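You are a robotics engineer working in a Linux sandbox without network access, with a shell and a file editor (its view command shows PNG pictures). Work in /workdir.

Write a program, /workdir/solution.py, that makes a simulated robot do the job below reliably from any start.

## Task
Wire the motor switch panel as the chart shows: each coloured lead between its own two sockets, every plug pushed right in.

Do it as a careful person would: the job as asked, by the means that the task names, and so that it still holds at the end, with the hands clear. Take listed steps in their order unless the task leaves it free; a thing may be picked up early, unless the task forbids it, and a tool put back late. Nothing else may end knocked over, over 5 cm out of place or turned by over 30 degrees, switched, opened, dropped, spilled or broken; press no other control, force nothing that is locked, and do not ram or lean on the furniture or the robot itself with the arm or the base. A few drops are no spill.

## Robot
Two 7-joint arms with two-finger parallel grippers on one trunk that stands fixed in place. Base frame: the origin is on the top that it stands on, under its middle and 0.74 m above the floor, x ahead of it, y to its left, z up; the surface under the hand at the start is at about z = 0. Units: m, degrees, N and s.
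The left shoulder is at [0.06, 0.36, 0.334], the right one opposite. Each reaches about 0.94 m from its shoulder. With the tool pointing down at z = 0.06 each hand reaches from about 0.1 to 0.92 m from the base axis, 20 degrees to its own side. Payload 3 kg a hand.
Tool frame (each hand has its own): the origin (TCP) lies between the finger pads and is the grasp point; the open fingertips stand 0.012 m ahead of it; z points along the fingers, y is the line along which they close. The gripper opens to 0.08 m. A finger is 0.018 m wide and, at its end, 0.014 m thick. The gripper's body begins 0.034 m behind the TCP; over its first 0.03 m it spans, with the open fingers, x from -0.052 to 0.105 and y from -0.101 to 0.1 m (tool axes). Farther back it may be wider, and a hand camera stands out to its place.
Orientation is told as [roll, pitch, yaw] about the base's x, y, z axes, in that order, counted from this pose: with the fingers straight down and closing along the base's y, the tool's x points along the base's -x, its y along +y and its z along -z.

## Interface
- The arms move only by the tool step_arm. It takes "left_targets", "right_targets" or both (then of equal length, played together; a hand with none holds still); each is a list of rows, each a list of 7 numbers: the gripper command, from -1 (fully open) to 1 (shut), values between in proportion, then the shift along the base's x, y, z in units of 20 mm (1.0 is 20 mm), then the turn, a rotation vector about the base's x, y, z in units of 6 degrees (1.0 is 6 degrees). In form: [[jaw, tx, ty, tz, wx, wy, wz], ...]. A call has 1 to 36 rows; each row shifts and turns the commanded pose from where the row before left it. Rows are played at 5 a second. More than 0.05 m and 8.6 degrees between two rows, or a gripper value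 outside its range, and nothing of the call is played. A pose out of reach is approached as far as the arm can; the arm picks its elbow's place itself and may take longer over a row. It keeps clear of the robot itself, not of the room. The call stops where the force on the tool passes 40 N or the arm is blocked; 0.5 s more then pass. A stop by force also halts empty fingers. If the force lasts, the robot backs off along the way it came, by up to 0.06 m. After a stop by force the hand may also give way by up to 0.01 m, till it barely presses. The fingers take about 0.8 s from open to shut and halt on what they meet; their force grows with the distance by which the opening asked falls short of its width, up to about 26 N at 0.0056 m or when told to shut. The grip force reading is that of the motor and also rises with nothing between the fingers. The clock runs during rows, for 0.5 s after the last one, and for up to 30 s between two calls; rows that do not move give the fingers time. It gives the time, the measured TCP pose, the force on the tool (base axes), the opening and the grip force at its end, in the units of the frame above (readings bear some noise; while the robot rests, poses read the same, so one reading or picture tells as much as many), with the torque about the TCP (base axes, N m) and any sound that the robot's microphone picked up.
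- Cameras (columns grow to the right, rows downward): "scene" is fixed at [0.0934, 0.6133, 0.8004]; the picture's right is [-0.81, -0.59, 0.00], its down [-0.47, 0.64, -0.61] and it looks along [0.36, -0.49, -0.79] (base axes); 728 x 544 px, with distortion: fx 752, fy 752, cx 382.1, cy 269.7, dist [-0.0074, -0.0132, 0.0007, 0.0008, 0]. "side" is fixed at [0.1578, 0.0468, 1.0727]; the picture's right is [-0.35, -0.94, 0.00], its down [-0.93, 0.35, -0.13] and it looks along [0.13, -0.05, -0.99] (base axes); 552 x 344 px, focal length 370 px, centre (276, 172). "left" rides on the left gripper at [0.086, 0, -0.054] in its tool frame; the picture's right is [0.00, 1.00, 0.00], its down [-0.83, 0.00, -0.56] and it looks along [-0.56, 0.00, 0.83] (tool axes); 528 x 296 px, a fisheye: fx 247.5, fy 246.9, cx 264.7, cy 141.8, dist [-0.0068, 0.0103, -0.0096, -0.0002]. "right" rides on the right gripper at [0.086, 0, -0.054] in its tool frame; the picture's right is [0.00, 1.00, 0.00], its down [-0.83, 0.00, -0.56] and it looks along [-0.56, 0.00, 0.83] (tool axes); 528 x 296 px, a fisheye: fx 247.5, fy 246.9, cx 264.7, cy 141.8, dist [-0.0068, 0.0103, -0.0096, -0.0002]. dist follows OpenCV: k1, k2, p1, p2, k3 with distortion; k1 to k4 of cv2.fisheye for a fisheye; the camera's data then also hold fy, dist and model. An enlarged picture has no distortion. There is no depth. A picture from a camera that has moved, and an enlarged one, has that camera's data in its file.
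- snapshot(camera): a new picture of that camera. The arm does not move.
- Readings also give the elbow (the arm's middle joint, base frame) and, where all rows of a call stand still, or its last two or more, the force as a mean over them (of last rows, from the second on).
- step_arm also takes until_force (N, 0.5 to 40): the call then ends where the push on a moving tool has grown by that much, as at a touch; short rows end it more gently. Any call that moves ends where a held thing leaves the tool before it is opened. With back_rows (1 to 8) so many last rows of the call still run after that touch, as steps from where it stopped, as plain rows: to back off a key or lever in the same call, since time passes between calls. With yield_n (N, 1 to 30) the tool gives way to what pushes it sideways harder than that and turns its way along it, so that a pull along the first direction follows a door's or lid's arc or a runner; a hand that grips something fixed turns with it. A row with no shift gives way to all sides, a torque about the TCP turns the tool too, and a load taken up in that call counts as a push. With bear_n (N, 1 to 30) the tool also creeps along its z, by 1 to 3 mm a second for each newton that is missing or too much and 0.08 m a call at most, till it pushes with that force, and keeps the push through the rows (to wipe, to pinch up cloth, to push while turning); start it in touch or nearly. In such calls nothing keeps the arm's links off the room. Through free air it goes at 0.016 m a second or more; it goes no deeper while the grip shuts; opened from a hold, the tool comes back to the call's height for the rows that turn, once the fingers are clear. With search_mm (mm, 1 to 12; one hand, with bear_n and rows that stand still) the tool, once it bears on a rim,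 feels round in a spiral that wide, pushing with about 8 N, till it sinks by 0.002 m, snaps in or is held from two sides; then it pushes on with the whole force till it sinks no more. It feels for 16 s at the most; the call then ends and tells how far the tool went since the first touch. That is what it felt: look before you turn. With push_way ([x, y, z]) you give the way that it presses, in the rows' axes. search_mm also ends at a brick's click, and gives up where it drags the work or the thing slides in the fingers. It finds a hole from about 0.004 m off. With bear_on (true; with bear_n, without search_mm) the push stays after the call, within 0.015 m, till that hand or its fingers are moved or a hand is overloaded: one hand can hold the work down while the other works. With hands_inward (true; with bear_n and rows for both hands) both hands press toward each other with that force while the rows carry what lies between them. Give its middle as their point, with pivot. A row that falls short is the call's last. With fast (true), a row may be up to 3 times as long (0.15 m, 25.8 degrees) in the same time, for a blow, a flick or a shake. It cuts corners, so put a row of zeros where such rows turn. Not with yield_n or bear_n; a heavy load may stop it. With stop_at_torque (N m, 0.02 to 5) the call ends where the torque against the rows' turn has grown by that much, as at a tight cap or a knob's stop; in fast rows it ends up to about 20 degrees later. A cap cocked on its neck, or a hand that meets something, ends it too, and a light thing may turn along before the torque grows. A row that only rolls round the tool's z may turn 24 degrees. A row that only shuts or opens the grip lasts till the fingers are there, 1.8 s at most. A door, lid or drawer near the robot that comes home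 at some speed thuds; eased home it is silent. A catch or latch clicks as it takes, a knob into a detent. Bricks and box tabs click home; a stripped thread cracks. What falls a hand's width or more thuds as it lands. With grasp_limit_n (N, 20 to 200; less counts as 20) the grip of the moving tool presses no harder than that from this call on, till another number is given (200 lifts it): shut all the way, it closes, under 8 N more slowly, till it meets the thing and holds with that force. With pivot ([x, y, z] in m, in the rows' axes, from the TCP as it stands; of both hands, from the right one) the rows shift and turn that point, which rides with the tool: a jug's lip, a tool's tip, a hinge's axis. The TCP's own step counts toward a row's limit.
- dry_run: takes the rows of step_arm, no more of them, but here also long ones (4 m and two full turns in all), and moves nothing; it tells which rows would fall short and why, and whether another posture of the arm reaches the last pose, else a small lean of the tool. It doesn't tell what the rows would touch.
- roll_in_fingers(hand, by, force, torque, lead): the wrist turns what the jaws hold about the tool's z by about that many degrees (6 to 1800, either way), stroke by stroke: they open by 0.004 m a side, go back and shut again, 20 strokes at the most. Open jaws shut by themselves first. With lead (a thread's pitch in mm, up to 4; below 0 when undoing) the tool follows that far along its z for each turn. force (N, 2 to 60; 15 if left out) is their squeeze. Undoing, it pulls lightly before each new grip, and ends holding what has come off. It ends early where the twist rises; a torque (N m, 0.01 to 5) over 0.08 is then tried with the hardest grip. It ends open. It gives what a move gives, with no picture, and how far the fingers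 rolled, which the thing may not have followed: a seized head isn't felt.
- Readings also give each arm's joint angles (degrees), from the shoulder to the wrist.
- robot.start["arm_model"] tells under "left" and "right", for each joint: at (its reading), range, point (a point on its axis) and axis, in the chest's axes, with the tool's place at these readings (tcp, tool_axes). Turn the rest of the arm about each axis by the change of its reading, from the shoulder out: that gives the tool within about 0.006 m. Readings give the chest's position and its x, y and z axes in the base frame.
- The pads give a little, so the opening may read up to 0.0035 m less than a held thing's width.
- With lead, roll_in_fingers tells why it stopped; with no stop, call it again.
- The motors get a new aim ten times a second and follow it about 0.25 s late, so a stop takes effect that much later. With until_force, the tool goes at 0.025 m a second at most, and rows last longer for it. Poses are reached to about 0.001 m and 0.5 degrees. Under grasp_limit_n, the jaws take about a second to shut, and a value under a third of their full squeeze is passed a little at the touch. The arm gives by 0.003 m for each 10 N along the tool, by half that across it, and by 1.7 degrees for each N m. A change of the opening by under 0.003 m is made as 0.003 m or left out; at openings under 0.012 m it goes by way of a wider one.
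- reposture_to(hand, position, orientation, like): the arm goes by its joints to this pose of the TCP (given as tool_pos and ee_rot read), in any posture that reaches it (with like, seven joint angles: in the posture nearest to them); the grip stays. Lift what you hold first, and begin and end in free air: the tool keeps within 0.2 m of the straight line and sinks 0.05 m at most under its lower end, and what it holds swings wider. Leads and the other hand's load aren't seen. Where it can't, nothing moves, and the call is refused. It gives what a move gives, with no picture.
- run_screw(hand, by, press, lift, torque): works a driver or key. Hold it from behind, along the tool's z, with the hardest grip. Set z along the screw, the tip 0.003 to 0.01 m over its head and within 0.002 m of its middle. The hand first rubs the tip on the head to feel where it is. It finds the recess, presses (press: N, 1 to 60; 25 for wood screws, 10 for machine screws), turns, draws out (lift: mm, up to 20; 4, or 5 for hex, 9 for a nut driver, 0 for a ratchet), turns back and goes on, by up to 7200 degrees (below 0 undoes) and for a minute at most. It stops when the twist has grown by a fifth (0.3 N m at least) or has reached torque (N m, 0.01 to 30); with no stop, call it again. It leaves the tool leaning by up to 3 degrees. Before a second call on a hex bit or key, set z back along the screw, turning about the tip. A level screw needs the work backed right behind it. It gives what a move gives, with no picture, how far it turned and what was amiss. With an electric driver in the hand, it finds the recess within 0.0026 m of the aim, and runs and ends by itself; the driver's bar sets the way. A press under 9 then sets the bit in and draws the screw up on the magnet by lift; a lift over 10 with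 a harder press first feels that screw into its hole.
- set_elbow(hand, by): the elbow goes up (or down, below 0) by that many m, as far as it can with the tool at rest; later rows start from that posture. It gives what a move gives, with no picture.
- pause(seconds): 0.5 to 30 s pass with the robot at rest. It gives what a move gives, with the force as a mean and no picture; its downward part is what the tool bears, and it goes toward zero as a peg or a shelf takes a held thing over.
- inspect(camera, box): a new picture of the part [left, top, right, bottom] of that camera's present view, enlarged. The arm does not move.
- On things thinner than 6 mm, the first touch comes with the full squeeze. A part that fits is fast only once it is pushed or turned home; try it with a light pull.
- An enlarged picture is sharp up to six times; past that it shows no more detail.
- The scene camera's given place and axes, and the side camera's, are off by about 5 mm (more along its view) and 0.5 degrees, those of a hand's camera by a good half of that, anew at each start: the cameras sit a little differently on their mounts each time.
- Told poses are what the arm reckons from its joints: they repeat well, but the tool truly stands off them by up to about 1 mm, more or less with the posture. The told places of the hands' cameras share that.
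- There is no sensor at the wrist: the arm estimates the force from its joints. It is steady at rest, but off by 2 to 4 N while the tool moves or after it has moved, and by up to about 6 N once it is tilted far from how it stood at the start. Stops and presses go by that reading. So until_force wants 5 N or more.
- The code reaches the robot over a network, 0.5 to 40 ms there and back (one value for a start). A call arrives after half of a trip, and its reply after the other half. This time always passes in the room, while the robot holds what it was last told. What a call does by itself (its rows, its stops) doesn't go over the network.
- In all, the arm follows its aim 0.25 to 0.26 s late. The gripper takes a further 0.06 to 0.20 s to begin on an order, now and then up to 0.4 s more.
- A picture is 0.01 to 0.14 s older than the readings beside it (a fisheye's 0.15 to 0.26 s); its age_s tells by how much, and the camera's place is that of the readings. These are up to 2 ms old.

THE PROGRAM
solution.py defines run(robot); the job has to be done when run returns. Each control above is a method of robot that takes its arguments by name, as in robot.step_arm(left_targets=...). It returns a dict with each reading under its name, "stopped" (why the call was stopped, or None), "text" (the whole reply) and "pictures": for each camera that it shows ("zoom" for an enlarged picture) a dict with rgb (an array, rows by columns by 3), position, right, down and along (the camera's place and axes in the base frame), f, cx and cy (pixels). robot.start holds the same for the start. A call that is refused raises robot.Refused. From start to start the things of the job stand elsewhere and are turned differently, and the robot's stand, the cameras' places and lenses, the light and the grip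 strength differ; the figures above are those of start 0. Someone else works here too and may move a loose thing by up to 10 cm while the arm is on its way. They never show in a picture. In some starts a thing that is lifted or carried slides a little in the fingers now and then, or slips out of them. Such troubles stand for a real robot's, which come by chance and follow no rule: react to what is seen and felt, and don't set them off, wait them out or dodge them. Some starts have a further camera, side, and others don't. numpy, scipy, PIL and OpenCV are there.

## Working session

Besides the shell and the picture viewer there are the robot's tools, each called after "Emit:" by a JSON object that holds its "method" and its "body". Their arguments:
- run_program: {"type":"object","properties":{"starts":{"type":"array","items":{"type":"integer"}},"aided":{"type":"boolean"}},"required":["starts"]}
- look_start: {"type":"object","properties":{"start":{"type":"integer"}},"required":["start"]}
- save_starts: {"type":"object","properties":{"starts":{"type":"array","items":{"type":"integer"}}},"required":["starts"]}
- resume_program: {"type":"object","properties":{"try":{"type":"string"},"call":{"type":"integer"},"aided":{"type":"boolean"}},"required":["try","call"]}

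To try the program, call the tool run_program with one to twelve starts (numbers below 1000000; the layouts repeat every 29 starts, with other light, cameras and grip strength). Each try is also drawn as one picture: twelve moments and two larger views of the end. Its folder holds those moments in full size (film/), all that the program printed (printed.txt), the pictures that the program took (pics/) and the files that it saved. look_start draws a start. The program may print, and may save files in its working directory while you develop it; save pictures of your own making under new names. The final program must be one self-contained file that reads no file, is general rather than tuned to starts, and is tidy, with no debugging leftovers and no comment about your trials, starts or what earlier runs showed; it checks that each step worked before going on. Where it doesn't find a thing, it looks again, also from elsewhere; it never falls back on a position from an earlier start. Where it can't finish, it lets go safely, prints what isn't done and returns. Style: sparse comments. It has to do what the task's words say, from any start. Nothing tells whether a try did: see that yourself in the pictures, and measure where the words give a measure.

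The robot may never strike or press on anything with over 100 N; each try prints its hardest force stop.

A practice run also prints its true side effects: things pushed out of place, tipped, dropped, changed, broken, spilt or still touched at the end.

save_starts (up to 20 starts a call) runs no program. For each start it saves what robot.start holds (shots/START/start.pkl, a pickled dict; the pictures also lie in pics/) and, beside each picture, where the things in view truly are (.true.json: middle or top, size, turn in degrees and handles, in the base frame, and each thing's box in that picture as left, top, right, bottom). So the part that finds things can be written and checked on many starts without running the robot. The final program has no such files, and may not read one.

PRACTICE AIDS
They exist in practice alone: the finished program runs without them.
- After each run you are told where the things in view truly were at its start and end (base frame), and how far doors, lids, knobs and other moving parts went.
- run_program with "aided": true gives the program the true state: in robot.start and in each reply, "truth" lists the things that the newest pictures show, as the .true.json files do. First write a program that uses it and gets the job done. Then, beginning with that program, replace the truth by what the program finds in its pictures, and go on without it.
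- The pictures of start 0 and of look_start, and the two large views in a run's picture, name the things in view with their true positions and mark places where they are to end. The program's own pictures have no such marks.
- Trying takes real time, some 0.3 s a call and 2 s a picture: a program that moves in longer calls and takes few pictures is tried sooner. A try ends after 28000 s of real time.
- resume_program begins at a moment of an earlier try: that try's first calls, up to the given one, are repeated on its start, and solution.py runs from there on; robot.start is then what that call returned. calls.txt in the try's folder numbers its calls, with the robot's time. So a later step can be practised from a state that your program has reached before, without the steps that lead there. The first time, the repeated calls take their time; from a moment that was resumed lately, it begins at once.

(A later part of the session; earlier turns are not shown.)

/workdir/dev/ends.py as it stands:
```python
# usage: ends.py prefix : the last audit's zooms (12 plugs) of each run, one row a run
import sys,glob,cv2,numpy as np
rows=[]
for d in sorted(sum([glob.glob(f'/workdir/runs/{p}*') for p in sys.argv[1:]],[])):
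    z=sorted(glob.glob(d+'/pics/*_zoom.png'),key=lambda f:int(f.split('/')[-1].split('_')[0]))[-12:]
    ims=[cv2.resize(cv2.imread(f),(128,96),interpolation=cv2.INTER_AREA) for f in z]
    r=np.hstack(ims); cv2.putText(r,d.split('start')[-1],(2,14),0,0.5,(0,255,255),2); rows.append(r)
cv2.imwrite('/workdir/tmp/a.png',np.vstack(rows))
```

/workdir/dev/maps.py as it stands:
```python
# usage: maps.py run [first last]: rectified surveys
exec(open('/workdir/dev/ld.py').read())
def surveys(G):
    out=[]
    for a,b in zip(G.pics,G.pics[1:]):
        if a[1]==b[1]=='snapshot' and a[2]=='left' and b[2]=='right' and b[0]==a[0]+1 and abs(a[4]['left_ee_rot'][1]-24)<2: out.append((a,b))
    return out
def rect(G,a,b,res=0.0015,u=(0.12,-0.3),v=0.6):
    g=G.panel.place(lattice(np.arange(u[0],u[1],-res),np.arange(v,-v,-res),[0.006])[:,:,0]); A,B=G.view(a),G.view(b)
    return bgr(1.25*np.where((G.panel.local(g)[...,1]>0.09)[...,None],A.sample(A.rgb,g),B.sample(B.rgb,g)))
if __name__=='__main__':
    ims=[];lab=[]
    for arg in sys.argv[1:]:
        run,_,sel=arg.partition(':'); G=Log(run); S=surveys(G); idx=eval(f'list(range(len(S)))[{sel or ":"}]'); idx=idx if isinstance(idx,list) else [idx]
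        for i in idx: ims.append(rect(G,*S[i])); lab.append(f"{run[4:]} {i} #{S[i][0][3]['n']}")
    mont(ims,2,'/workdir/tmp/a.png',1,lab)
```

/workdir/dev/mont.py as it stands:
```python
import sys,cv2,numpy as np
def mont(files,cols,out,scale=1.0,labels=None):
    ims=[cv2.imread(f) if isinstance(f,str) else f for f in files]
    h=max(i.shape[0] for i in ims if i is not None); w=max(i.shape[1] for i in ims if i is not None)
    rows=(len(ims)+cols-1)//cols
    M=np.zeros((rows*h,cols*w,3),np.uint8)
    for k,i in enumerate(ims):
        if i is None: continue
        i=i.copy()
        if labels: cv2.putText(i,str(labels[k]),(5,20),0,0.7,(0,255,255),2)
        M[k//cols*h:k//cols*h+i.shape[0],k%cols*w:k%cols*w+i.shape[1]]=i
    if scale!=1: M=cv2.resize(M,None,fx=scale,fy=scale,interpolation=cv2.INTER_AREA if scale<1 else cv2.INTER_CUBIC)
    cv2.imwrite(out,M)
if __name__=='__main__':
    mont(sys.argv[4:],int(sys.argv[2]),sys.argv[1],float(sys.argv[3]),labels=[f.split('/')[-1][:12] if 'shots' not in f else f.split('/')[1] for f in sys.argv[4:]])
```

View /workdir/tmp/a.png

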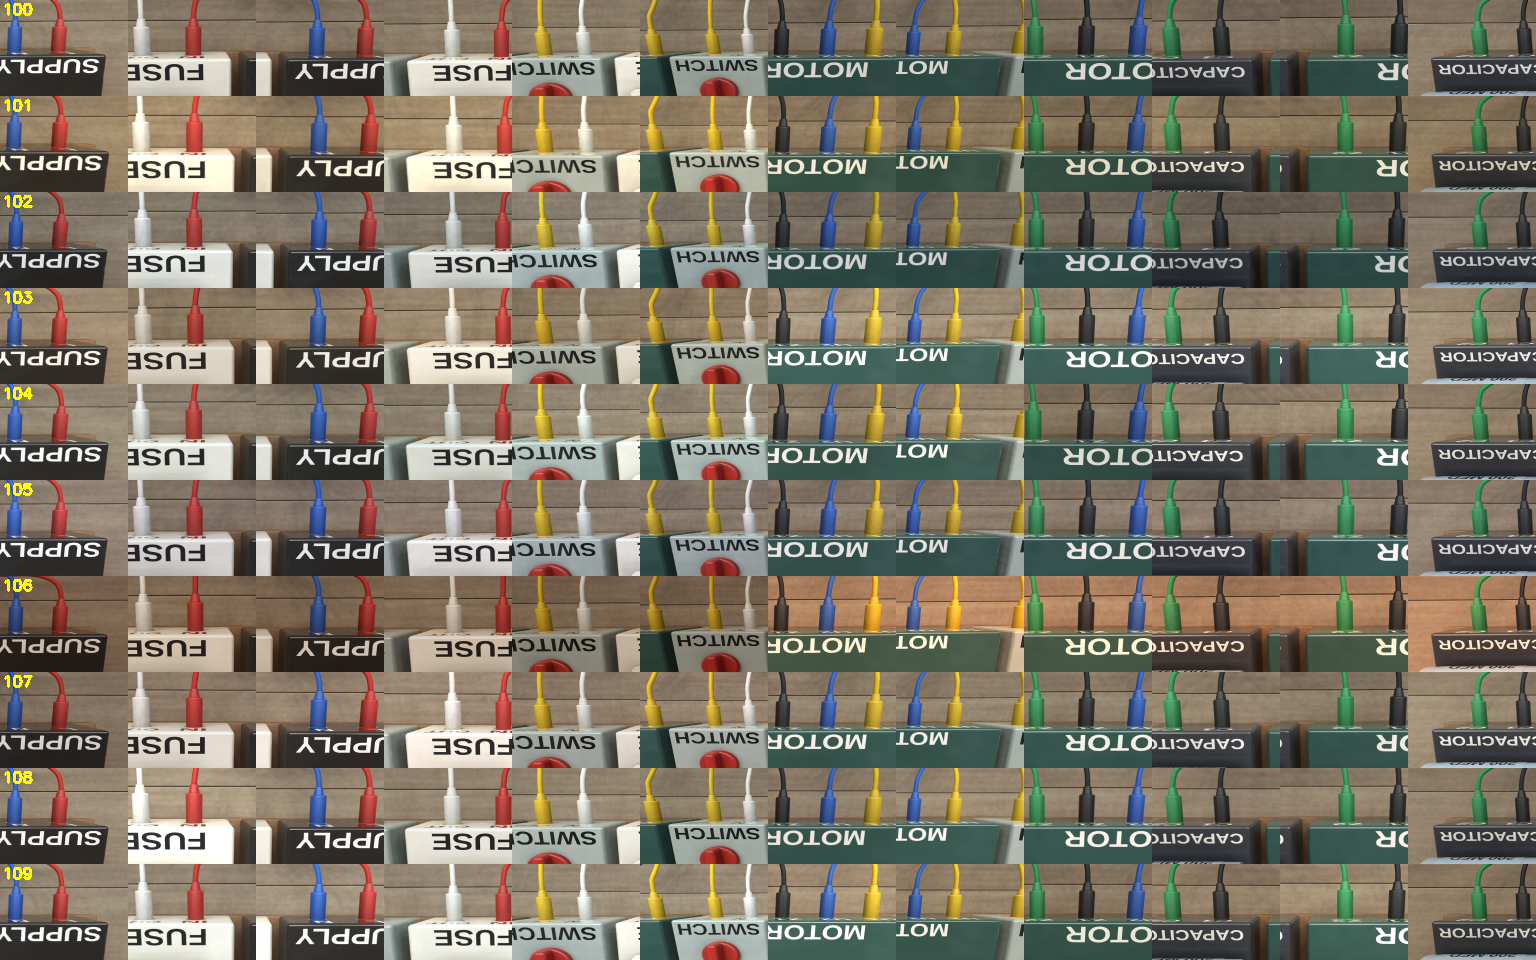

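View /workdir/runs/034_start103/film.png

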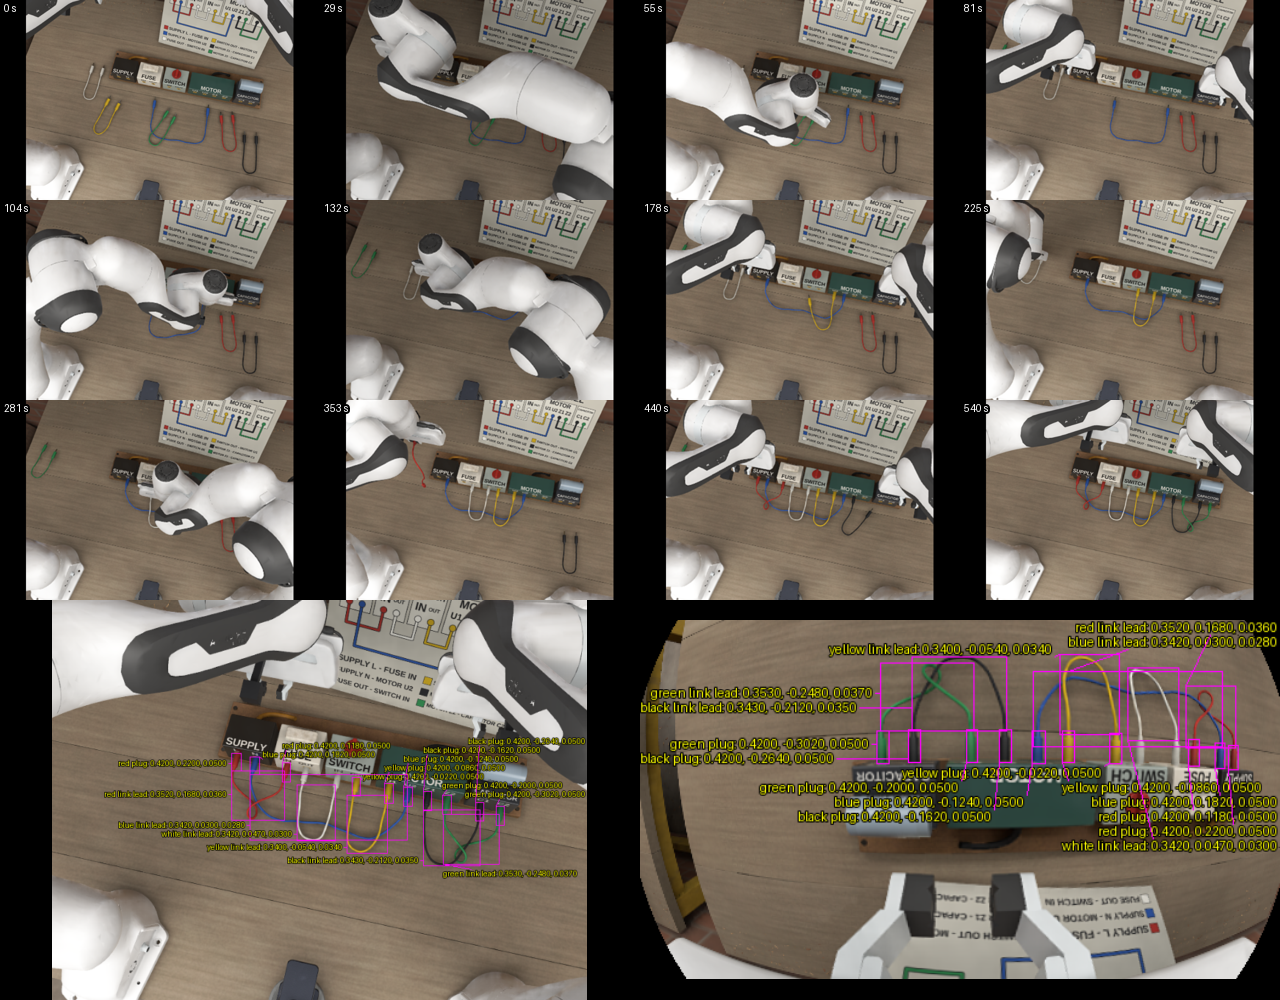

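Emit:
{"method": "run_program", "body": {"starts": [110,111,112,113,114,115,116,117,118,119,120,121]}}

```text
start 110: the program ran to its end; ended at 479 s after 326 calls; force stops 0; side effects: none; picture: runs/035_start110/film.png
truly, at the start (base frame, m): yellow link lead middle [0.242, 0.206, 0.003]; yellow plug middle [0.324, 0.233, 0.006], turned -87.0 degrees; yellow plug middle [0.326, 0.187, 0.006], turned -87.0 degrees; green link lead middle [0.253, 0.098, 0.003]; green plug middle [0.328, 0.138, 0.006], turned -77.0 degrees; green plug middle [0.338, 0.093, 0.006], turned -77.0 degrees; blue link lead middle [0.238, -0.037, 0.003]; blue plug middle [0.364, 0.042, 0.006], turned -104.0 degrees; blue plug middle [0.311, -0.166, 0.006], turned -104.0 degrees; red link lead middle [0.277, -0.247, 0.003]; red plug middle [0.353, -0.207, 0.006], turned -78.0 degrees; red plug middle [0.362, -0.252, 0.006], turned -78.0 degrees; black link lead middle [0.263, -0.348, 0.003]; black plug middle [0.348, -0.34, 0.006], turned -100.0 degrees; black plug middle [0.34, -0.385, 0.006], turned -100.0 degrees; white link lead middle [0.279, 0.362, 0.003]
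truly, at the end (base frame, m): yellow link lead middle [0.341, -0.054, 0.033]; yellow plug middle [0.42, -0.022, 0.05], turned -90.0 degrees; yellow plug middle [0.42, -0.086, 0.05], turned -90.0 degrees; green link lead middle [0.352, -0.249, 0.036]; green plug middle [0.42, -0.302, 0.05], turned -91.0 degrees; green plug middle [0.42, -0.2, 0.05], turned -90.0 degrees; blue link lead middle [0.342, 0.029, 0.027]; blue plug middle [0.42, 0.182, 0.05], turned -90.0 degrees; blue plug middle [0.42, -0.124, 0.05], turned -90.0 degrees; red link lead middle [0.353, 0.167, 0.038]; red plug middle [0.42, 0.118, 0.05], turned -91.0 degrees; red plug middle [0.42, 0.22, 0.05], turned -90.0 degrees; black link lead middle [0.342, -0.212, 0.037]; black plug middle [0.42, -0.162, 0.05], turned -90.0 degrees; black plug middle [0.42, -0.264, 0.05], turned -90.0 degrees; white link lead middle [0.34, 0.048, 0.035]
All six leads are wired and every plug is right in.

start 111: the program ran to its end; ended at 517 s after 338 calls; force stops 0; side effects: none; picture: runs/035_start111/film.png
truly, at the start (base frame, m): yellow link lead middle [0.215, 0.132, 0.003]; yellow plug middle [0.3, 0.121, 0.006], turned -113.0 degrees; yellow plug middle [0.282, 0.079, 0.006], turned -113.0 degrees; green link lead middle [0.303, 0.061, 0.003]; green plug middle [0.382, 0.102, 0.006], turned -99.0 degrees; green plug middle [0.375, 0.057, 0.006], turned -99.0 degrees; blue link lead middle [0.239, -0.139, 0.003]; blue plug middle [0.351, -0.041, 0.006], turned -95.0 degrees; blue plug middle [0.332, -0.255, 0.006], turned -95.0 degrees; red link lead middle [0.292, -0.303, 0.003]; red plug middle [0.378, -0.299, 0.006], turned -103.0 degrees; red plug middle [0.368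, -0.344, 0.006], turned -103.0 degrees; black link lead middle [0.228, -0.433, 0.003]; black plug middle [0.312, -0.418, 0.006], turned -96.0 degrees; black plug middle [0.308, -0.464, 0.006], turned -96.0 degrees; white link lead middle [0.342, 0.222, 0.003]
truly, at the end (base frame, m): yellow link lead middle [0.34, -0.154, 0.034]; yellow plug middle [0.42, -0.122, 0.05], turned -90.0 degrees; yellow plug middle [0.42, -0.186, 0.05], turned -90.0 degrees; green link lead middle [0.352, -0.345, 0.039]; green plug middle [0.42, -0.402, 0.05], turned -90.0 degrees; green plug middle [0.42, -0.3, 0.05], turned -90.0 degrees; blue link lead middle [0.341, -0.071, 0.029]; blue plug middle [0.42, 0.082, 0.05], turned -90.0 degrees; blue plug middle [0.42, -0.224, 0.05], turned -90.0 degrees; red link lead middle [0.353, 0.067, 0.037]; red plug middle [0.42, 0.018, 0.05], turned -90.0 degrees; red plug middle [0.42, 0.12, 0.05], turned -90.0 degrees; black link lead middle [0.344, -0.312, 0.03]; black plug middle [0.42, -0.262, 0.05], turned -90.0 degrees; black plug middle [0.42, -0.364, 0.05], turned -90.0 degrees; white link lead middle [0.34, -0.053, 0.036]
Trying again: the fingers met something beside the green lead
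All six leads are wired and every plug is right in.

start 112: the program ran to its end; ended at 522 s after 340 calls; force stops 1, the hardest at 40 N; side effects: none; picture: runs/035_start112/film.png
truly, at the start (base frame, m): yellow link lead middle [0.173, 0.109, 0.003]; yellow plug middle [0.258, 0.12, 0.006], turned -98.0 degrees; yellow plug middle [0.251, 0.075, 0.006], turned -98.0 degrees; green link lead middle [0.294, 0.051, 0.003]; green plug middle [0.378, 0.076, 0.006], turned -97.0 degrees; green plug middle [0.373, 0.03, 0.006], turned -97.0 degrees; blue link lead middle [0.233, -0.175, 0.003]; blue plug middle [0.317, -0.053, 0.006], turned -82.0 degrees; blue plug middle [0.35, -0.265, 0.006], turned -81.0 degrees; red link lead middle [0.196, -0.173, 0.006]; red plug middle [0.283, -0.181, 0.006], turned -110.0 degrees; red plug middle [0.262, -0.225, 0.006], turned -110.0 degrees; black link lead middle [0.257, -0.374, 0.003]; black plug middle [0.341, -0.392, 0.006], turned -118.0 degrees; black plug middle [0.32, -0.433, 0.006], turned -118.0 degrees; white link lead middle [0.365, 0.257, 0.003]
truly, at the end (base frame, m): yellow link lead middle [0.341, -0.156, 0.032]; yellow plug middle [0.42, -0.122, 0.05], turned -90.0 degrees; yellow plug middle [0.42, -0.186, 0.05], turned -90.0 degrees; green link lead middle [0.352, -0.347, 0.036]; green plug middle [0.42, -0.402, 0.05], turned -91.0 degrees; green plug middle [0.42, -0.3, 0.05], turned -90.0 degrees; blue link lead middle [0.341, -0.07, 0.029]; blue plug middle [0.42, 0.082, 0.05], turned -90.0 degrees; blue plug middle [0.42, -0.224, 0.05], turned -90.0 degrees; red link lead middle [0.353, 0.068, 0.036]; red plug middle [0.42, 0.018, 0.05], turned -91.0 degrees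; red plug middle [0.42, 0.12, 0.05], turned -90.0 degrees; black link lead middle [0.342, -0.311, 0.036]; black plug middle [0.42, -0.262, 0.05], turned -90.0 degrees; black plug middle [0.42, -0.364, 0.05], turned -90.0 degrees; white link lead middle [0.34, -0.051, 0.034]
All six leads are wired and every plug is right in.

start 113: the program ran to its end; ended at 515 s after 341 calls; force stops 0; side effects: none; picture: runs/035_start113/film.png
truly, at the start (base frame, m): yellow link lead middle [0.24, 0.339, 0.003]; yellow plug middle [0.31, 0.388, 0.006], turned -70.0 degrees; yellow plug middle [0.326, 0.345, 0.006], turned -72.0 degrees; green link lead middle [0.217, 0.286, 0.005]; green plug middle [0.295, 0.262, 0.006], turned -120.0 degrees; green plug middle [0.29, 0.246, 0.006], turned -105.0 degrees; blue link lead middle [0.261, 0.133, 0.003]; blue plug middle [0.375, 0.249, 0.006], turned -93.0 degrees; blue plug middle [0.365, 0.034, 0.006], turned -93.0 degrees; red link lead middle [0.223, -0.033, 0.003]; red plug middle [0.296, 0.012, 0.006], turned -74.0 degrees; red plug middle [0.309, -0.032, 0.006], turned -74.0 degrees; black link lead middle [0.313, -0.247, 0.003]; black plug middle [0.383, -0.198, 0.006], turned -70.0 degrees; black plug middle [0.399, -0.241, 0.006], turned -70.0 degrees; white link lead middle [0.346, 0.532, 0.003]
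truly, at the end (base frame, m): yellow link lead middle [0.341, 0.095, 0.032]; yellow plug middle [0.42, 0.128, 0.05], turned -90.0 degrees; yellow plug middle [0.42, 0.064, 0.05], turned -90.0 degrees; green link lead middle [0.352, -0.1, 0.037]; green plug middle [0.42, -0.152, 0.05], turned -90.0 degrees; green plug middle [0.42, -0.05, 0.05], turned -89.0 degrees; blue link lead middle [0.338, 0.173, 0.025]; blue plug middle [0.42, 0.332, 0.05], turned -90.0 degrees; blue plug middle [0.42, 0.026, 0.05], turned -90.0 degrees; red link lead middle [0.353, 0.318, 0.035]; red plug middle [0.42, 0.268, 0.05], turned -91.0 degrees; red plug middle [0.42, 0.37, 0.05], turned -89.0 degrees; black link lead middle [0.342, -0.062, 0.035]; black plug middle [0.42, -0.012, 0.05], turned -90.0 degrees; black plug middle [0.42, -0.114, 0.05], turned -90.0 degrees; white link lead middle [0.34, 0.198, 0.035]
All six leads are wired and every plug is right in.

start 114: the program ran to its end; ended at 474 s after 322 calls; force stops 0; side effects: none; picture: runs/035_start114/film.png
truly, at the start (base frame, m): yellow link lead middle [0.221, 0.317, 0.003]; yellow plug middle [0.304, 0.337, 0.006], turned -92.0 degrees; yellow plug middle [0.303, 0.291, 0.006], turned -92.0 degrees; green link lead middle [0.225, 0.214, 0.003]; green plug middle [0.304, 0.249, 0.006], turned -78.0 degrees; green plug middle [0.305, 0.22, 0.006], turned -70.0 degrees; blue link lead middle [0.201, 0.055, 0.003]; blue plug middle [0.315, 0.142, 0.006], turned -101.0 degrees; blue plug middle [0.29, -0.06, 0.006], turned -96.0 degrees; red link lead middle [0.233, -0.155, 0.003]; red plug middle [0.302, -0.105, 0.006], turned -70.0 degrees; red plug middle [0.318, -0.148,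 0.006], turned -70.0 degrees; black link lead middle [0.248, -0.233, 0.003]; black plug middle [0.332, -0.214, 0.006], turned -93.0 degrees; black plug middle [0.329, -0.26, 0.006], turned -93.0 degrees; white link lead middle [0.332, 0.486, 0.003]
truly, at the end (base frame, m): yellow link lead middle [0.291, 0.046, 0.034]; yellow plug middle [0.37, 0.078, 0.05], turned -90.0 degrees; yellow plug middle [0.37, 0.014, 0.05], turned -90.0 degrees; green link lead middle [0.302, -0.149, 0.036]; green plug middle [0.37, -0.202, 0.05], turned -90.0 degrees; green plug middle [0.37, -0.1, 0.05], turned -90.0 degrees; blue link lead middle [0.292, 0.13, 0.028]; blue plug middle [0.37, 0.282, 0.05], turned -90.0 degrees; blue plug middle [0.37, -0.024, 0.05], turned -90.0 degrees; red link lead middle [0.303, 0.268, 0.037]; red plug middle [0.37, 0.218, 0.05], turned -91.0 degrees; red plug middle [0.37, 0.32, 0.05], turned -90.0 degrees; black link lead middle [0.292, -0.112, 0.035]; black plug middle [0.37, -0.062, 0.05], turned -90.0 degrees; black plug middle [0.37, -0.164, 0.05], turned -90.0 degrees; white link lead middle [0.29, 0.148, 0.035]
All six leads are wired and every plug is right in.

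start 115: the program ran to its end; ended at 470 s after 321 calls; force stops 0; side effects: none; picture: runs/035_start115/film.png
truly, at the start (base frame, m): yellow link lead middle [0.279, 0.287, 0.003]; yellow plug middle [0.367, 0.294, 0.006], turned -106.0 degrees; yellow plug middle [0.354, 0.25, 0.006], turned -106.0 degrees; green link lead middle [0.276, 0.182, 0.003]; green plug middle [0.359, 0.201, 0.006], turned -93.0 degrees; green plug middle [0.357, 0.155, 0.006], turned -93.0 degrees; blue link lead middle [0.252, 0.016, 0.003]; blue plug middle [0.351, 0.126, 0.006], turned -88.0 degrees; blue plug middle [0.357, -0.089, 0.006], turned -88.0 degrees; red link lead middle [0.224, -0.176, 0.003]; red plug middle [0.302, -0.141, 0.006], turned -82.0 degrees; red plug middle [0.308, -0.187, 0.006], turned -82.0 degrees; black link lead middle [0.295, -0.285, 0.003]; black plug middle [0.379, -0.269, 0.006], turned -94.0 degrees; black plug middle [0.376, -0.315, 0.006], turned -94.0 degrees; white link lead middle [0.211, 0.347, 0.003]
truly, at the end (base frame, m): yellow link lead middle [0.34, -0.011, 0.035]; yellow plug middle [0.42, 0.028, 0.05], turned -90.0 degrees; yellow plug middle [0.42, -0.036, 0.05], turned -90.0 degrees; green link lead middle [0.353, -0.199, 0.036]; green plug middle [0.42, -0.252, 0.05], turned -90.0 degrees; green plug middle [0.42, -0.15, 0.05], turned -89.0 degrees; blue link lead middle [0.342, 0.08, 0.028]; blue plug middle [0.42, 0.232, 0.05], turned -90.0 degrees; blue plug middle [0.42, -0.074, 0.05], turned -90.0 degrees; red link lead middle [0.353, 0.217, 0.038]; red plug middle [0.42, 0.168, 0.05], turned -91.0 degrees; red plug middle [0.42, 0.27, 0.05], turned -90.0 degrees; black link lead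 middle [0.343, -0.162, 0.034]; black plug middle [0.42, -0.112, 0.05], turned -90.0 degrees; black plug middle [0.42, -0.214, 0.05], turned -89.0 degrees; white link lead middle [0.34, 0.098, 0.035]
All six leads are wired and every plug is right in.

start 116: the program ran to its end; ended at 473 s after 322 calls; force stops 1, the hardest at 40 N; side effects: none; picture: runs/035_start116/film.png
truly, at the start (base frame, m): yellow link lead middle [0.267, 0.234, 0.003]; yellow plug middle [0.35, 0.254, 0.006], turned -92.0 degrees; yellow plug middle [0.348, 0.208, 0.006], turned -92.0 degrees; green link lead middle [0.247, 0.145, 0.003]; green plug middle [0.332, 0.151, 0.006], turned -102.0 degrees; green plug middle [0.323, 0.106, 0.006], turned -101.0 degrees; blue link lead middle [0.26, -0.023, 0.003]; blue plug middle [0.379, 0.068, 0.006], turned -99.0 degrees; blue plug middle [0.345, -0.145, 0.006], turned -99.0 degrees; red link lead middle [0.246, -0.251, 0.003]; red plug middle [0.32, -0.208, 0.006], turned -75.0 degrees; red plug middle [0.332, -0.252, 0.006], turned -75.0 degrees; black link lead middle [0.299, -0.327, 0.003]; black plug middle [0.385, -0.325, 0.006], turned -103.0 degrees; black plug middle [0.374, -0.369, 0.006], turned -103.0 degrees; white link lead middle [0.304, 0.38, 0.003]
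truly, at the end (base frame, m): yellow link lead middle [0.34, -0.054, 0.035]; yellow plug middle [0.42, -0.022, 0.05], turned -90.0 degrees; yellow plug middle [0.42, -0.086, 0.05], turned -90.0 degrees; green link lead middle [0.352, -0.249, 0.036]; green plug middle [0.42, -0.302, 0.05], turned -90.0 degrees; green plug middle [0.42, -0.2, 0.05], turned -90.0 degrees; blue link lead middle [0.341, 0.03, 0.028]; blue plug middle [0.42, 0.182, 0.05], turned -90.0 degrees; blue plug middle [0.42, -0.124, 0.05], turned -90.0 degrees; red link lead middle [0.353, 0.167, 0.038]; red plug middle [0.42, 0.118, 0.05], turned -91.0 degrees; red plug middle [0.42, 0.22, 0.05], turned -90.0 degrees; black link lead middle [0.342, -0.212, 0.037]; black plug middle [0.42, -0.162, 0.05], turned -90.0 degrees; black plug middle [0.42, -0.264, 0.05], turned -90.0 degrees; white link lead middle [0.34, 0.048, 0.036]
All six leads are wired and every plug is right in.

start 117: the program ran to its end; ended at 478 s after 324 calls; force stops 0; side effects: none; picture: runs/035_start117/film.png
truly, at the start (base frame, m): yellow link lead middle [0.217, 0.243, 0.003]; yellow plug middle [0.302, 0.249, 0.006], turned -101.0 degrees; yellow plug middle [0.293, 0.204, 0.006], turned -101.0 degrees; green link lead middle [0.161, 0.089, 0.003]; green plug middle [0.229, 0.141, 0.006], turned -68.0 degrees; green plug middle [0.247, 0.099, 0.006], turned -68.0 degrees; blue link lead middle [0.181, -0.048, 0.003]; blue plug middle [0.295, 0.047, 0.006], turned -96.0 degrees; blue plug middle [0.271, -0.166, 0.006], turned -96.0 degrees; red link lead middle [0.223, -0.245, 0.003]; red plug middle [0.303, -0.213, 0.006], turned -84.0 degrees; red plug middle [0.308,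 -0.258, 0.006], turned -83.0 degrees; black link lead middle [0.225, -0.326, 0.003]; black plug middle [0.31, -0.314, 0.006], turned -98.0 degrees; black plug middle [0.304, -0.36, 0.006], turned -98.0 degrees; white link lead middle [0.245, 0.338, 0.003]
truly, at the end (base frame, m): yellow link lead middle [0.29, -0.054, 0.035]; yellow plug middle [0.37, -0.022, 0.05], turned -90.0 degrees; yellow plug middle [0.37, -0.086, 0.05], turned -90.0 degrees; green link lead middle [0.303, -0.247, 0.035]; green plug middle [0.37, -0.302, 0.05], turned -90.0 degrees; green plug middle [0.37, -0.2, 0.05], turned -90.0 degrees; blue link lead middle [0.291, 0.03, 0.029]; blue plug middle [0.37, 0.182, 0.05], turned -90.0 degrees; blue plug middle [0.37, -0.124, 0.05], turned -90.0 degrees; red link lead middle [0.303, 0.167, 0.038]; red plug middle [0.37, 0.118, 0.05], turned -90.0 degrees; red plug middle [0.37, 0.22, 0.05], turned -90.0 degrees; black link lead middle [0.293, -0.212, 0.033]; black plug middle [0.37, -0.162, 0.05], turned -90.0 degrees; black plug middle [0.37, -0.264, 0.05], turned -90.0 degrees; white link lead middle [0.29, 0.048, 0.036]
All six leads are wired and every plug is right in.

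start 118: the program ran to its end; ended at 516 s after 339 calls; force stops 0; side effects: none; picture: runs/035_start118/film.png
truly, at the start (base frame, m): yellow link lead middle [0.229, 0.11, 0.003]; yellow plug middle [0.31, 0.14, 0.006], turned -85.0 degrees; yellow plug middle [0.314, 0.094, 0.006], turned -85.0 degrees; green link lead middle [0.288, 0.048, 0.003]; green plug middle [0.373, 0.061, 0.006], turned -96.0 degrees; green plug middle [0.367, 0.015, 0.006], turned -96.0 degrees; blue link lead middle [0.242, -0.149, 0.003]; blue plug middle [0.331, -0.03, 0.006], turned -83.0 degrees; blue plug middle [0.358, -0.243, 0.006], turned -83.0 degrees; red link lead middle [0.245, -0.327, 0.003]; red plug middle [0.329, -0.31, 0.006], turned -94.0 degrees; red plug middle [0.325, -0.356, 0.006], turned -94.0 degrees; black link lead middle [0.219, -0.408, 0.003]; black plug middle [0.304, -0.393, 0.006], turned -95.0 degrees; black plug middle [0.3, -0.438, 0.006], turned -95.0 degrees; white link lead middle [0.392, 0.273, 0.003]
truly, at the end (base frame, m): yellow link lead middle [0.341, -0.156, 0.031]; yellow plug middle [0.419, -0.122, 0.05], turned -90.0 degrees; yellow plug middle [0.42, -0.186, 0.05], turned -90.0 degrees; green link lead middle [0.353, -0.349, 0.032]; green plug middle [0.42, -0.402, 0.05], turned -90.0 degrees; green plug middle [0.42, -0.3, 0.05], turned -90.0 degrees; blue link lead middle [0.341, -0.071, 0.028]; blue plug middle [0.42, 0.082, 0.05], turned -90.0 degrees; blue plug middle [0.42, -0.224, 0.05], turned -90.0 degrees; red link lead middle [0.353, 0.067, 0.037]; red plug middle [0.42, 0.018, 0.05], turned -91.0 degrees; red plug middle [0.42, 0.12, 0.05], turned -90.0 degrees; black link lead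 middle [0.342, -0.312, 0.034]; black plug middle [0.42, -0.262, 0.05], turned -90.0 degrees; black plug middle [0.42, -0.364, 0.05], turned -90.0 degrees; white link lead middle [0.341, -0.053, 0.033]
All six leads are wired and every plug is right in.

start 119: the program ran to its end; ended at 478 s after 322 calls; force stops 0; side effects: none; picture: runs/035_start119/film.png
truly, at the start (base frame, m): yellow link lead middle [0.265, 0.147, 0.003]; yellow plug middle [0.345, 0.177, 0.006], turned -85.0 degrees; yellow plug middle [0.349, 0.131, 0.006], turned -85.0 degrees; green link lead middle [0.296, 0.052, 0.003]; green plug middle [0.372, 0.09, 0.006], turned -77.0 degrees; green plug middle [0.382, 0.045, 0.006], turned -77.0 degrees; blue link lead middle [0.231, -0.109, 0.003]; blue plug middle [0.301, 0.022, 0.006], turned -75.0 degrees; blue plug middle [0.358, -0.186, 0.006], turned -75.0 degrees; red link lead middle [0.24, -0.268, 0.003]; red plug middle [0.317, -0.232, 0.006], turned -81.0 degrees; red plug middle [0.325, -0.278, 0.006], turned -81.0 degrees; black link lead middle [0.281, -0.338, 0.003]; black plug middle [0.365, -0.319, 0.006], turned -93.0 degrees; black plug middle [0.363, -0.365, 0.006], turned -93.0 degrees; white link lead middle [0.327, 0.324, 0.003]
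truly, at the end (base frame, m): yellow link lead middle [0.34, -0.105, 0.034]; yellow plug middle [0.42, -0.072, 0.05], turned -90.0 degrees; yellow plug middle [0.42, -0.136, 0.05], turned -90.0 degrees; green link lead middle [0.353, -0.298, 0.033]; green plug middle [0.42, -0.352, 0.05], turned -90.0 degrees; green plug middle [0.42, -0.25, 0.05], turned -90.0 degrees; blue link lead middle [0.341, -0.02, 0.029]; blue plug middle [0.42, 0.132, 0.05], turned -90.0 degrees; blue plug middle [0.42, -0.174, 0.05], turned -90.0 degrees; red link lead middle [0.353, 0.117, 0.037]; red plug middle [0.42, 0.068, 0.05], turned -90.0 degrees; red plug middle [0.42, 0.17, 0.05], turned -90.0 degrees; black link lead middle [0.342, -0.262, 0.034]; black plug middle [0.42, -0.212, 0.05], turned -90.0 degrees; black plug middle [0.42, -0.314, 0.05], turned -90.0 degrees; white link lead middle [0.34, -0.002, 0.035]
All six leads are wired and every plug is right in.

start 120: the program ran to its end; ended at 519 s after 343 calls; force stops 0; side effects: none; picture: runs/035_start120/film.png
truly, at the start (base frame, m): yellow link lead middle [0.214, 0.219, 0.003]; yellow plug middle [0.299, 0.223, 0.006], turned -102.0 degrees; yellow plug middle [0.29, 0.178, 0.006], turned -102.0 degrees; green link lead middle [0.292, 0.142, 0.003]; green plug middle [0.368, 0.181, 0.006], turned -78.0 degrees; green plug middle [0.377, 0.136, 0.006], turned -78.0 degrees; blue link lead middle [0.255, -0.051, 0.003]; blue plug middle [0.344, 0.068, 0.006], turned -84.0 degrees; blue plug middle [0.369, -0.146, 0.006], turned -83.0 degrees; red link lead middle [0.198, -0.109, 0.004]; red plug middle [0.279, -0.08, 0.006], turned -86.0 degrees; red plug middle [0.281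, -0.126, 0.006], turned -85.0 degrees; black link lead middle [0.282, -0.241, 0.003]; black plug middle [0.367, -0.236, 0.006], turned -102.0 degrees; black plug middle [0.358, -0.281, 0.006], turned -101.0 degrees; white link lead middle [0.249, 0.319, 0.003]
truly, at the end (base frame, m): yellow link lead middle [0.341, -0.056, 0.032]; yellow plug middle [0.42, -0.022, 0.05], turned -90.0 degrees; yellow plug middle [0.42, -0.086, 0.05], turned -90.0 degrees; green link lead middle [0.352, -0.25, 0.036]; green plug middle [0.42, -0.302, 0.05], turned -90.0 degrees; green plug middle [0.42, -0.2, 0.05], turned -89.0 degrees; blue link lead middle [0.341, 0.03, 0.028]; blue plug middle [0.42, 0.182, 0.05], turned -90.0 degrees; blue plug middle [0.42, -0.124, 0.05], turned -90.0 degrees; red link lead middle [0.353, 0.168, 0.036]; red plug middle [0.42, 0.118, 0.05], turned -91.0 degrees; red plug middle [0.42, 0.22, 0.05], turned -90.0 degrees; black link lead middle [0.342, -0.212, 0.037]; black plug middle [0.42, -0.162, 0.05], turned -90.0 degrees; black plug middle [0.42, -0.264, 0.05], turned -90.0 degrees; white link lead middle [0.34, 0.048, 0.035]
All six leads are wired and every plug is right in.

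start 121: the program ran to its end; ended at 498 s after 335 calls; force stops 2, the hardest at 40 N; side effects: none; picture: runs/035_start121/film.png
truly, at the start (base frame, m): yellow link lead middle [0.222, 0.203, 0.003]; yellow plug middle [0.304, 0.227, 0.006], turned -89.0 degrees; yellow plug middle [0.305, 0.181, 0.006], turned -89.0 degrees; green link lead middle [0.202, 0.053, 0.003]; green plug middle [0.283, 0.08, 0.006], turned -86.0 degrees; green plug middle [0.286, 0.034, 0.006], turned -86.0 degrees; blue link lead middle [0.272, -0.044, 0.003]; blue plug middle [0.386, 0.051, 0.006], turned -97.0 degrees; blue plug middle [0.361, -0.163, 0.006], turned -97.0 degrees; red link lead middle [0.249, -0.244, 0.003]; red plug middle [0.326, -0.207, 0.006], turned -81.0 degrees; red plug middle [0.334, -0.253, 0.006], turned -81.0 degrees; black link lead middle [0.265, -0.343, 0.003]; black plug middle [0.343, -0.309, 0.006], turned -82.0 degrees; black plug middle [0.35, -0.355, 0.006], turned -82.0 degrees; white link lead middle [0.245, 0.341, 0.003]
truly, at the end (base frame, m): yellow link lead middle [0.341, -0.055, 0.034]; yellow plug middle [0.42, -0.022, 0.05], turned -90.0 degrees; yellow plug middle [0.42, -0.086, 0.05], turned -90.0 degrees; green link lead middle [0.353, -0.248, 0.036]; green plug middle [0.42, -0.302, 0.05], turned -90.0 degrees; green plug middle [0.42, -0.2, 0.05], turned -90.0 degrees; blue link lead middle [0.342, 0.03, 0.028]; blue plug middle [0.42, 0.182, 0.05], turned -90.0 degrees; blue plug middle [0.42, -0.124, 0.05], turned -90.0 degrees; red link lead middle [0.353, 0.167, 0.038]; red plug middle [0.42, 0.118, 0.05], turned -90.0 degrees; red plug middle [0.42, 0.22, 0.05], turned -90.0 degrees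; black link lead middle [0.342, -0.212, 0.035]; black plug middle [0.42, -0.162, 0.05], turned -90.0 degrees; black plug middle [0.42, -0.264, 0.05], turned -90.0 degrees; white link lead middle [0.34, 0.048, 0.035]
Trying again: the white lead is not between the pads
All six leads are wired and every plug is right in.
```

```bash
cd /workdir; python3 dev/ends.py 035; cat dev/ld.py | head -60; cat dev/t_audit.py | head -40; grep -n -i "stop" runs/035_start112/calls.txt runs/035_start116/calls.txt runs/035_start121/calls.txt | head; ls runs/035_start118
```

```text
import sys,glob,pickle,time; sys.path.insert(0,'/workdir/dev')
from mont import mont
DEBUG=[]
exec(''.join(open(f).read() for f in sorted(glob.glob('/workdir/src/*.py'))))
np.set_printoptions(precision=2,suppress=True,linewidth=170)
def rot(rpy): return attitude(*np.radians(rpy)[::-1])
S9=(0,4,5,7,8,16,19,24,25,26,27,28)
def save(f,rgb): cv2.imwrite(f,np.ascontiguousarray(np.clip(rgb,0,255).astype(np.uint8)[...,::-1]) if rgb.ndim==3 else np.clip(rgb,0,255).astype(np.uint8))
def bgr(rgb): return np.ascontiguousarray(np.clip(rgb,0,255).astype(np.uint8)[...,::-1])
def load9(s):
    L=pickle.load(open(f'/workdir/runs/009_start{s}/log.pkl','rb')); off={}
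    def tool(k,h): st=L[k][1]['state']; return np.array(st[h+'_tool_pos']),rot(st[h+'_ee_rot'])
    for k,h in enumerate(HANDS): off[h]=mount_error(View(L[k][1]['pictures'][h]),*tool(k,h))
    def view(k):
        h=list(L[k][1]['pictures'])[0]; return View(L[k][1]['pictures'][h],tool(k,h)[1]@off[h][0],tool(k,h)[1]@off[h][1])
    return L,view,tool,off
class Log:
    def __init__(s,run):
        s.L=pickle.load(open(f'/workdir/runs/{run}/log.pkl','rb')); s.job=s.L[-1][2]; s.panel=Panel(*s.job['panel']); s.pics=[]; st=None
        for i,(name,k,d) in enumerate(s.L):
            if name in('step_arm','pause','reposture_to'): st=d
            if name in('snapshot','inspect'): s.pics.append((i,name,k['camera'],d,st))
    def frame(s,st,h): return np.array(st[h+'_tool_pos']),rot(st[h+'_ee_rot'])
    def view(s,p):
        i,name,h,d,st=p; pic=dict(list(d['pictures'].values())[0]); pic['rgb']=cv2.imdecode(pic['jpg'],1)
        return View(pic,*s.job['mount'][h]@s.frame(st,h)[1].T)
    def uvz(s,p): return (s.panel.local(np.array(p[:3]))*1000).round(1)
    def truth(s,d,col): return [f"{s.uvz(t['centre']).round(0)}y{t['yaw']+90:.0f}t{t['tilt']}" for t in d.get('truth',[]) if t['name']==col+' plug']
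    def story(s,verbose=False):
        col=None; last=None; prev=None
        for i,(name,k,d) in enumerate(s.L):
            if name!='note' and name!='job': last=d
            if name=='step_arm': st=d
            if name=='step_arm' and (d['stopped'] and 'until_force' not in k or d.get('heard') not in (None,'snap')): print('     #',d['n'],'STOP/heard',str(d['stopped'])[:90],d.get('heard'))
            if name=='note':
                if k=='plan':
                    col=d['colour']; hand=d['hand']
                    nxt=next((e[1] for e in s.L[i+1:] if e[0]=='note'),None); again=prev=='plan'
                    if nxt!='plan' or again and 0: print(f"#{last['n']} t={st['time_s']:.0f}",col,'park' if d['park'] else f"-> {d['socket']}",hand,d.get('kind'),s.uvz(d['plug'])[:2].round(0),round(np.degrees(d['plug'][3])),'hand',round(np.degrees(d['grasp'][3])),d['grasp'][4],'goal',s.uvz(d['goal'])[:2].round(0) if d['park'] else '','side',d.get('side'),'cost',round(float(d.get('cost',0)),1))
                    elif again: print(f"#{last['n']} t={st['time_s']:.0f}",col,'park' if d['park'] else f"-> {d['socket']}",hand,d.get('kind'),s.uvz(d['plug'])[:2].round(0),round(np.degrees(d['plug'][3])),'hand',round(np.degrees(d['grasp'][3])),d['grasp'][4],'goal',s.uvz(d['goal'])[:2].round(0) if d['park'] else '','side',d.get('side'),'cost',round(float(d.get('cost',0)),1))
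                elif k=='fit':
                    p,ax=d['frame']; e=(d['plug'][:3]-p-ax@d['held'][0])*1000
                    T=[t for t in last.get('truth',[]) if t['name']==col+' plug']; tr=''
                    if T: t=min(T,key=lambda t:np.linalg.norm(t['centre']-d['plug'][:3])); tr=f"err {(d['plug'][:3]-t['centre'])*1000} tilt {t['tilt']} yaw {t['yaw']+90:.0f}"
                    if verbose or abs(d['plug'][4])>0.04 or d['quality']<0.55 or d['clarity']<0.15 or abs(e[0])>5: print(f"     #{last['n']} fit d={e.round(1)} rise {np.degrees(d['plug'][4]):.1f} q {d['quality']:.2f} ring {(s.uvz(d['ring'])-[0,SOCKETS[d['socket']]*1000,50])[1:].round(1)} {d['clarity']:.2f}",tr)
                elif k=='near':
                    if verbose: print('     near',s.uvz(d['plug']),round(np.degrees(d['plug'][3])),'grasp',s.uvz(d['grasp']),round(np.degrees(d['grasp'][3])))
                elif k in('enter','push','search'): (verbose or k=='search' or k=='push' and not d['snapped']) and print('      ',k,round(d['depth']*1000,1),d.get('snapped',''),'F',st[hand+'_force'],'w',st[hand+'_gripper_width'])
                elif k=='seat': print(f"       seat {d['socket']} {d['score']:.2f} rough {s.uvz(d['rough'])[0]+26:.1f} depth {(d['depth'] or 0)*1000:.2f}") if verbose else None
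                else: print('     #',last and last['n'],k,d)
                prev=k if not(k=='plan' and prev=='plan') else None
exec(open('/workdir/dev/maps.py').read().split("if __name__")[0])
for run in sys.argv[1:]:
    G=Log(run); S=[s for s in surveys(G) if abs(s[0][4]['left_tool_pos'][2]-0.2)<0.01]
    for ps in S:
        hidden=[]
        for p in ps: hidden+=finger_solids(*G.frame(p[4],p[2]),p[4][p[2]+'_gripper_width'])
        sv=Survey(G.panel,[G.view(p) for p in ps],hidden); out={}
        for hand,view,maps in zip(HANDS,sv.views,sv.maps):
            for c in COLOURS:
                for s in G.job['wiring'][c]:
                    if SIDES[hand]*SOCKETS[s]>0:
                        plug,score=find_seated_plug(view,maps[c],G.panel,SOCKETS[s]); out[s]=f"{score:.2f}/{G.uvz(plug)[0]+26:.1f}"
        print(run,' '.join(out[s] for s in range(12)),sorted(G.job['filled']))
calls.txt
film
film.png
pics
printed.txt
solution.py
```

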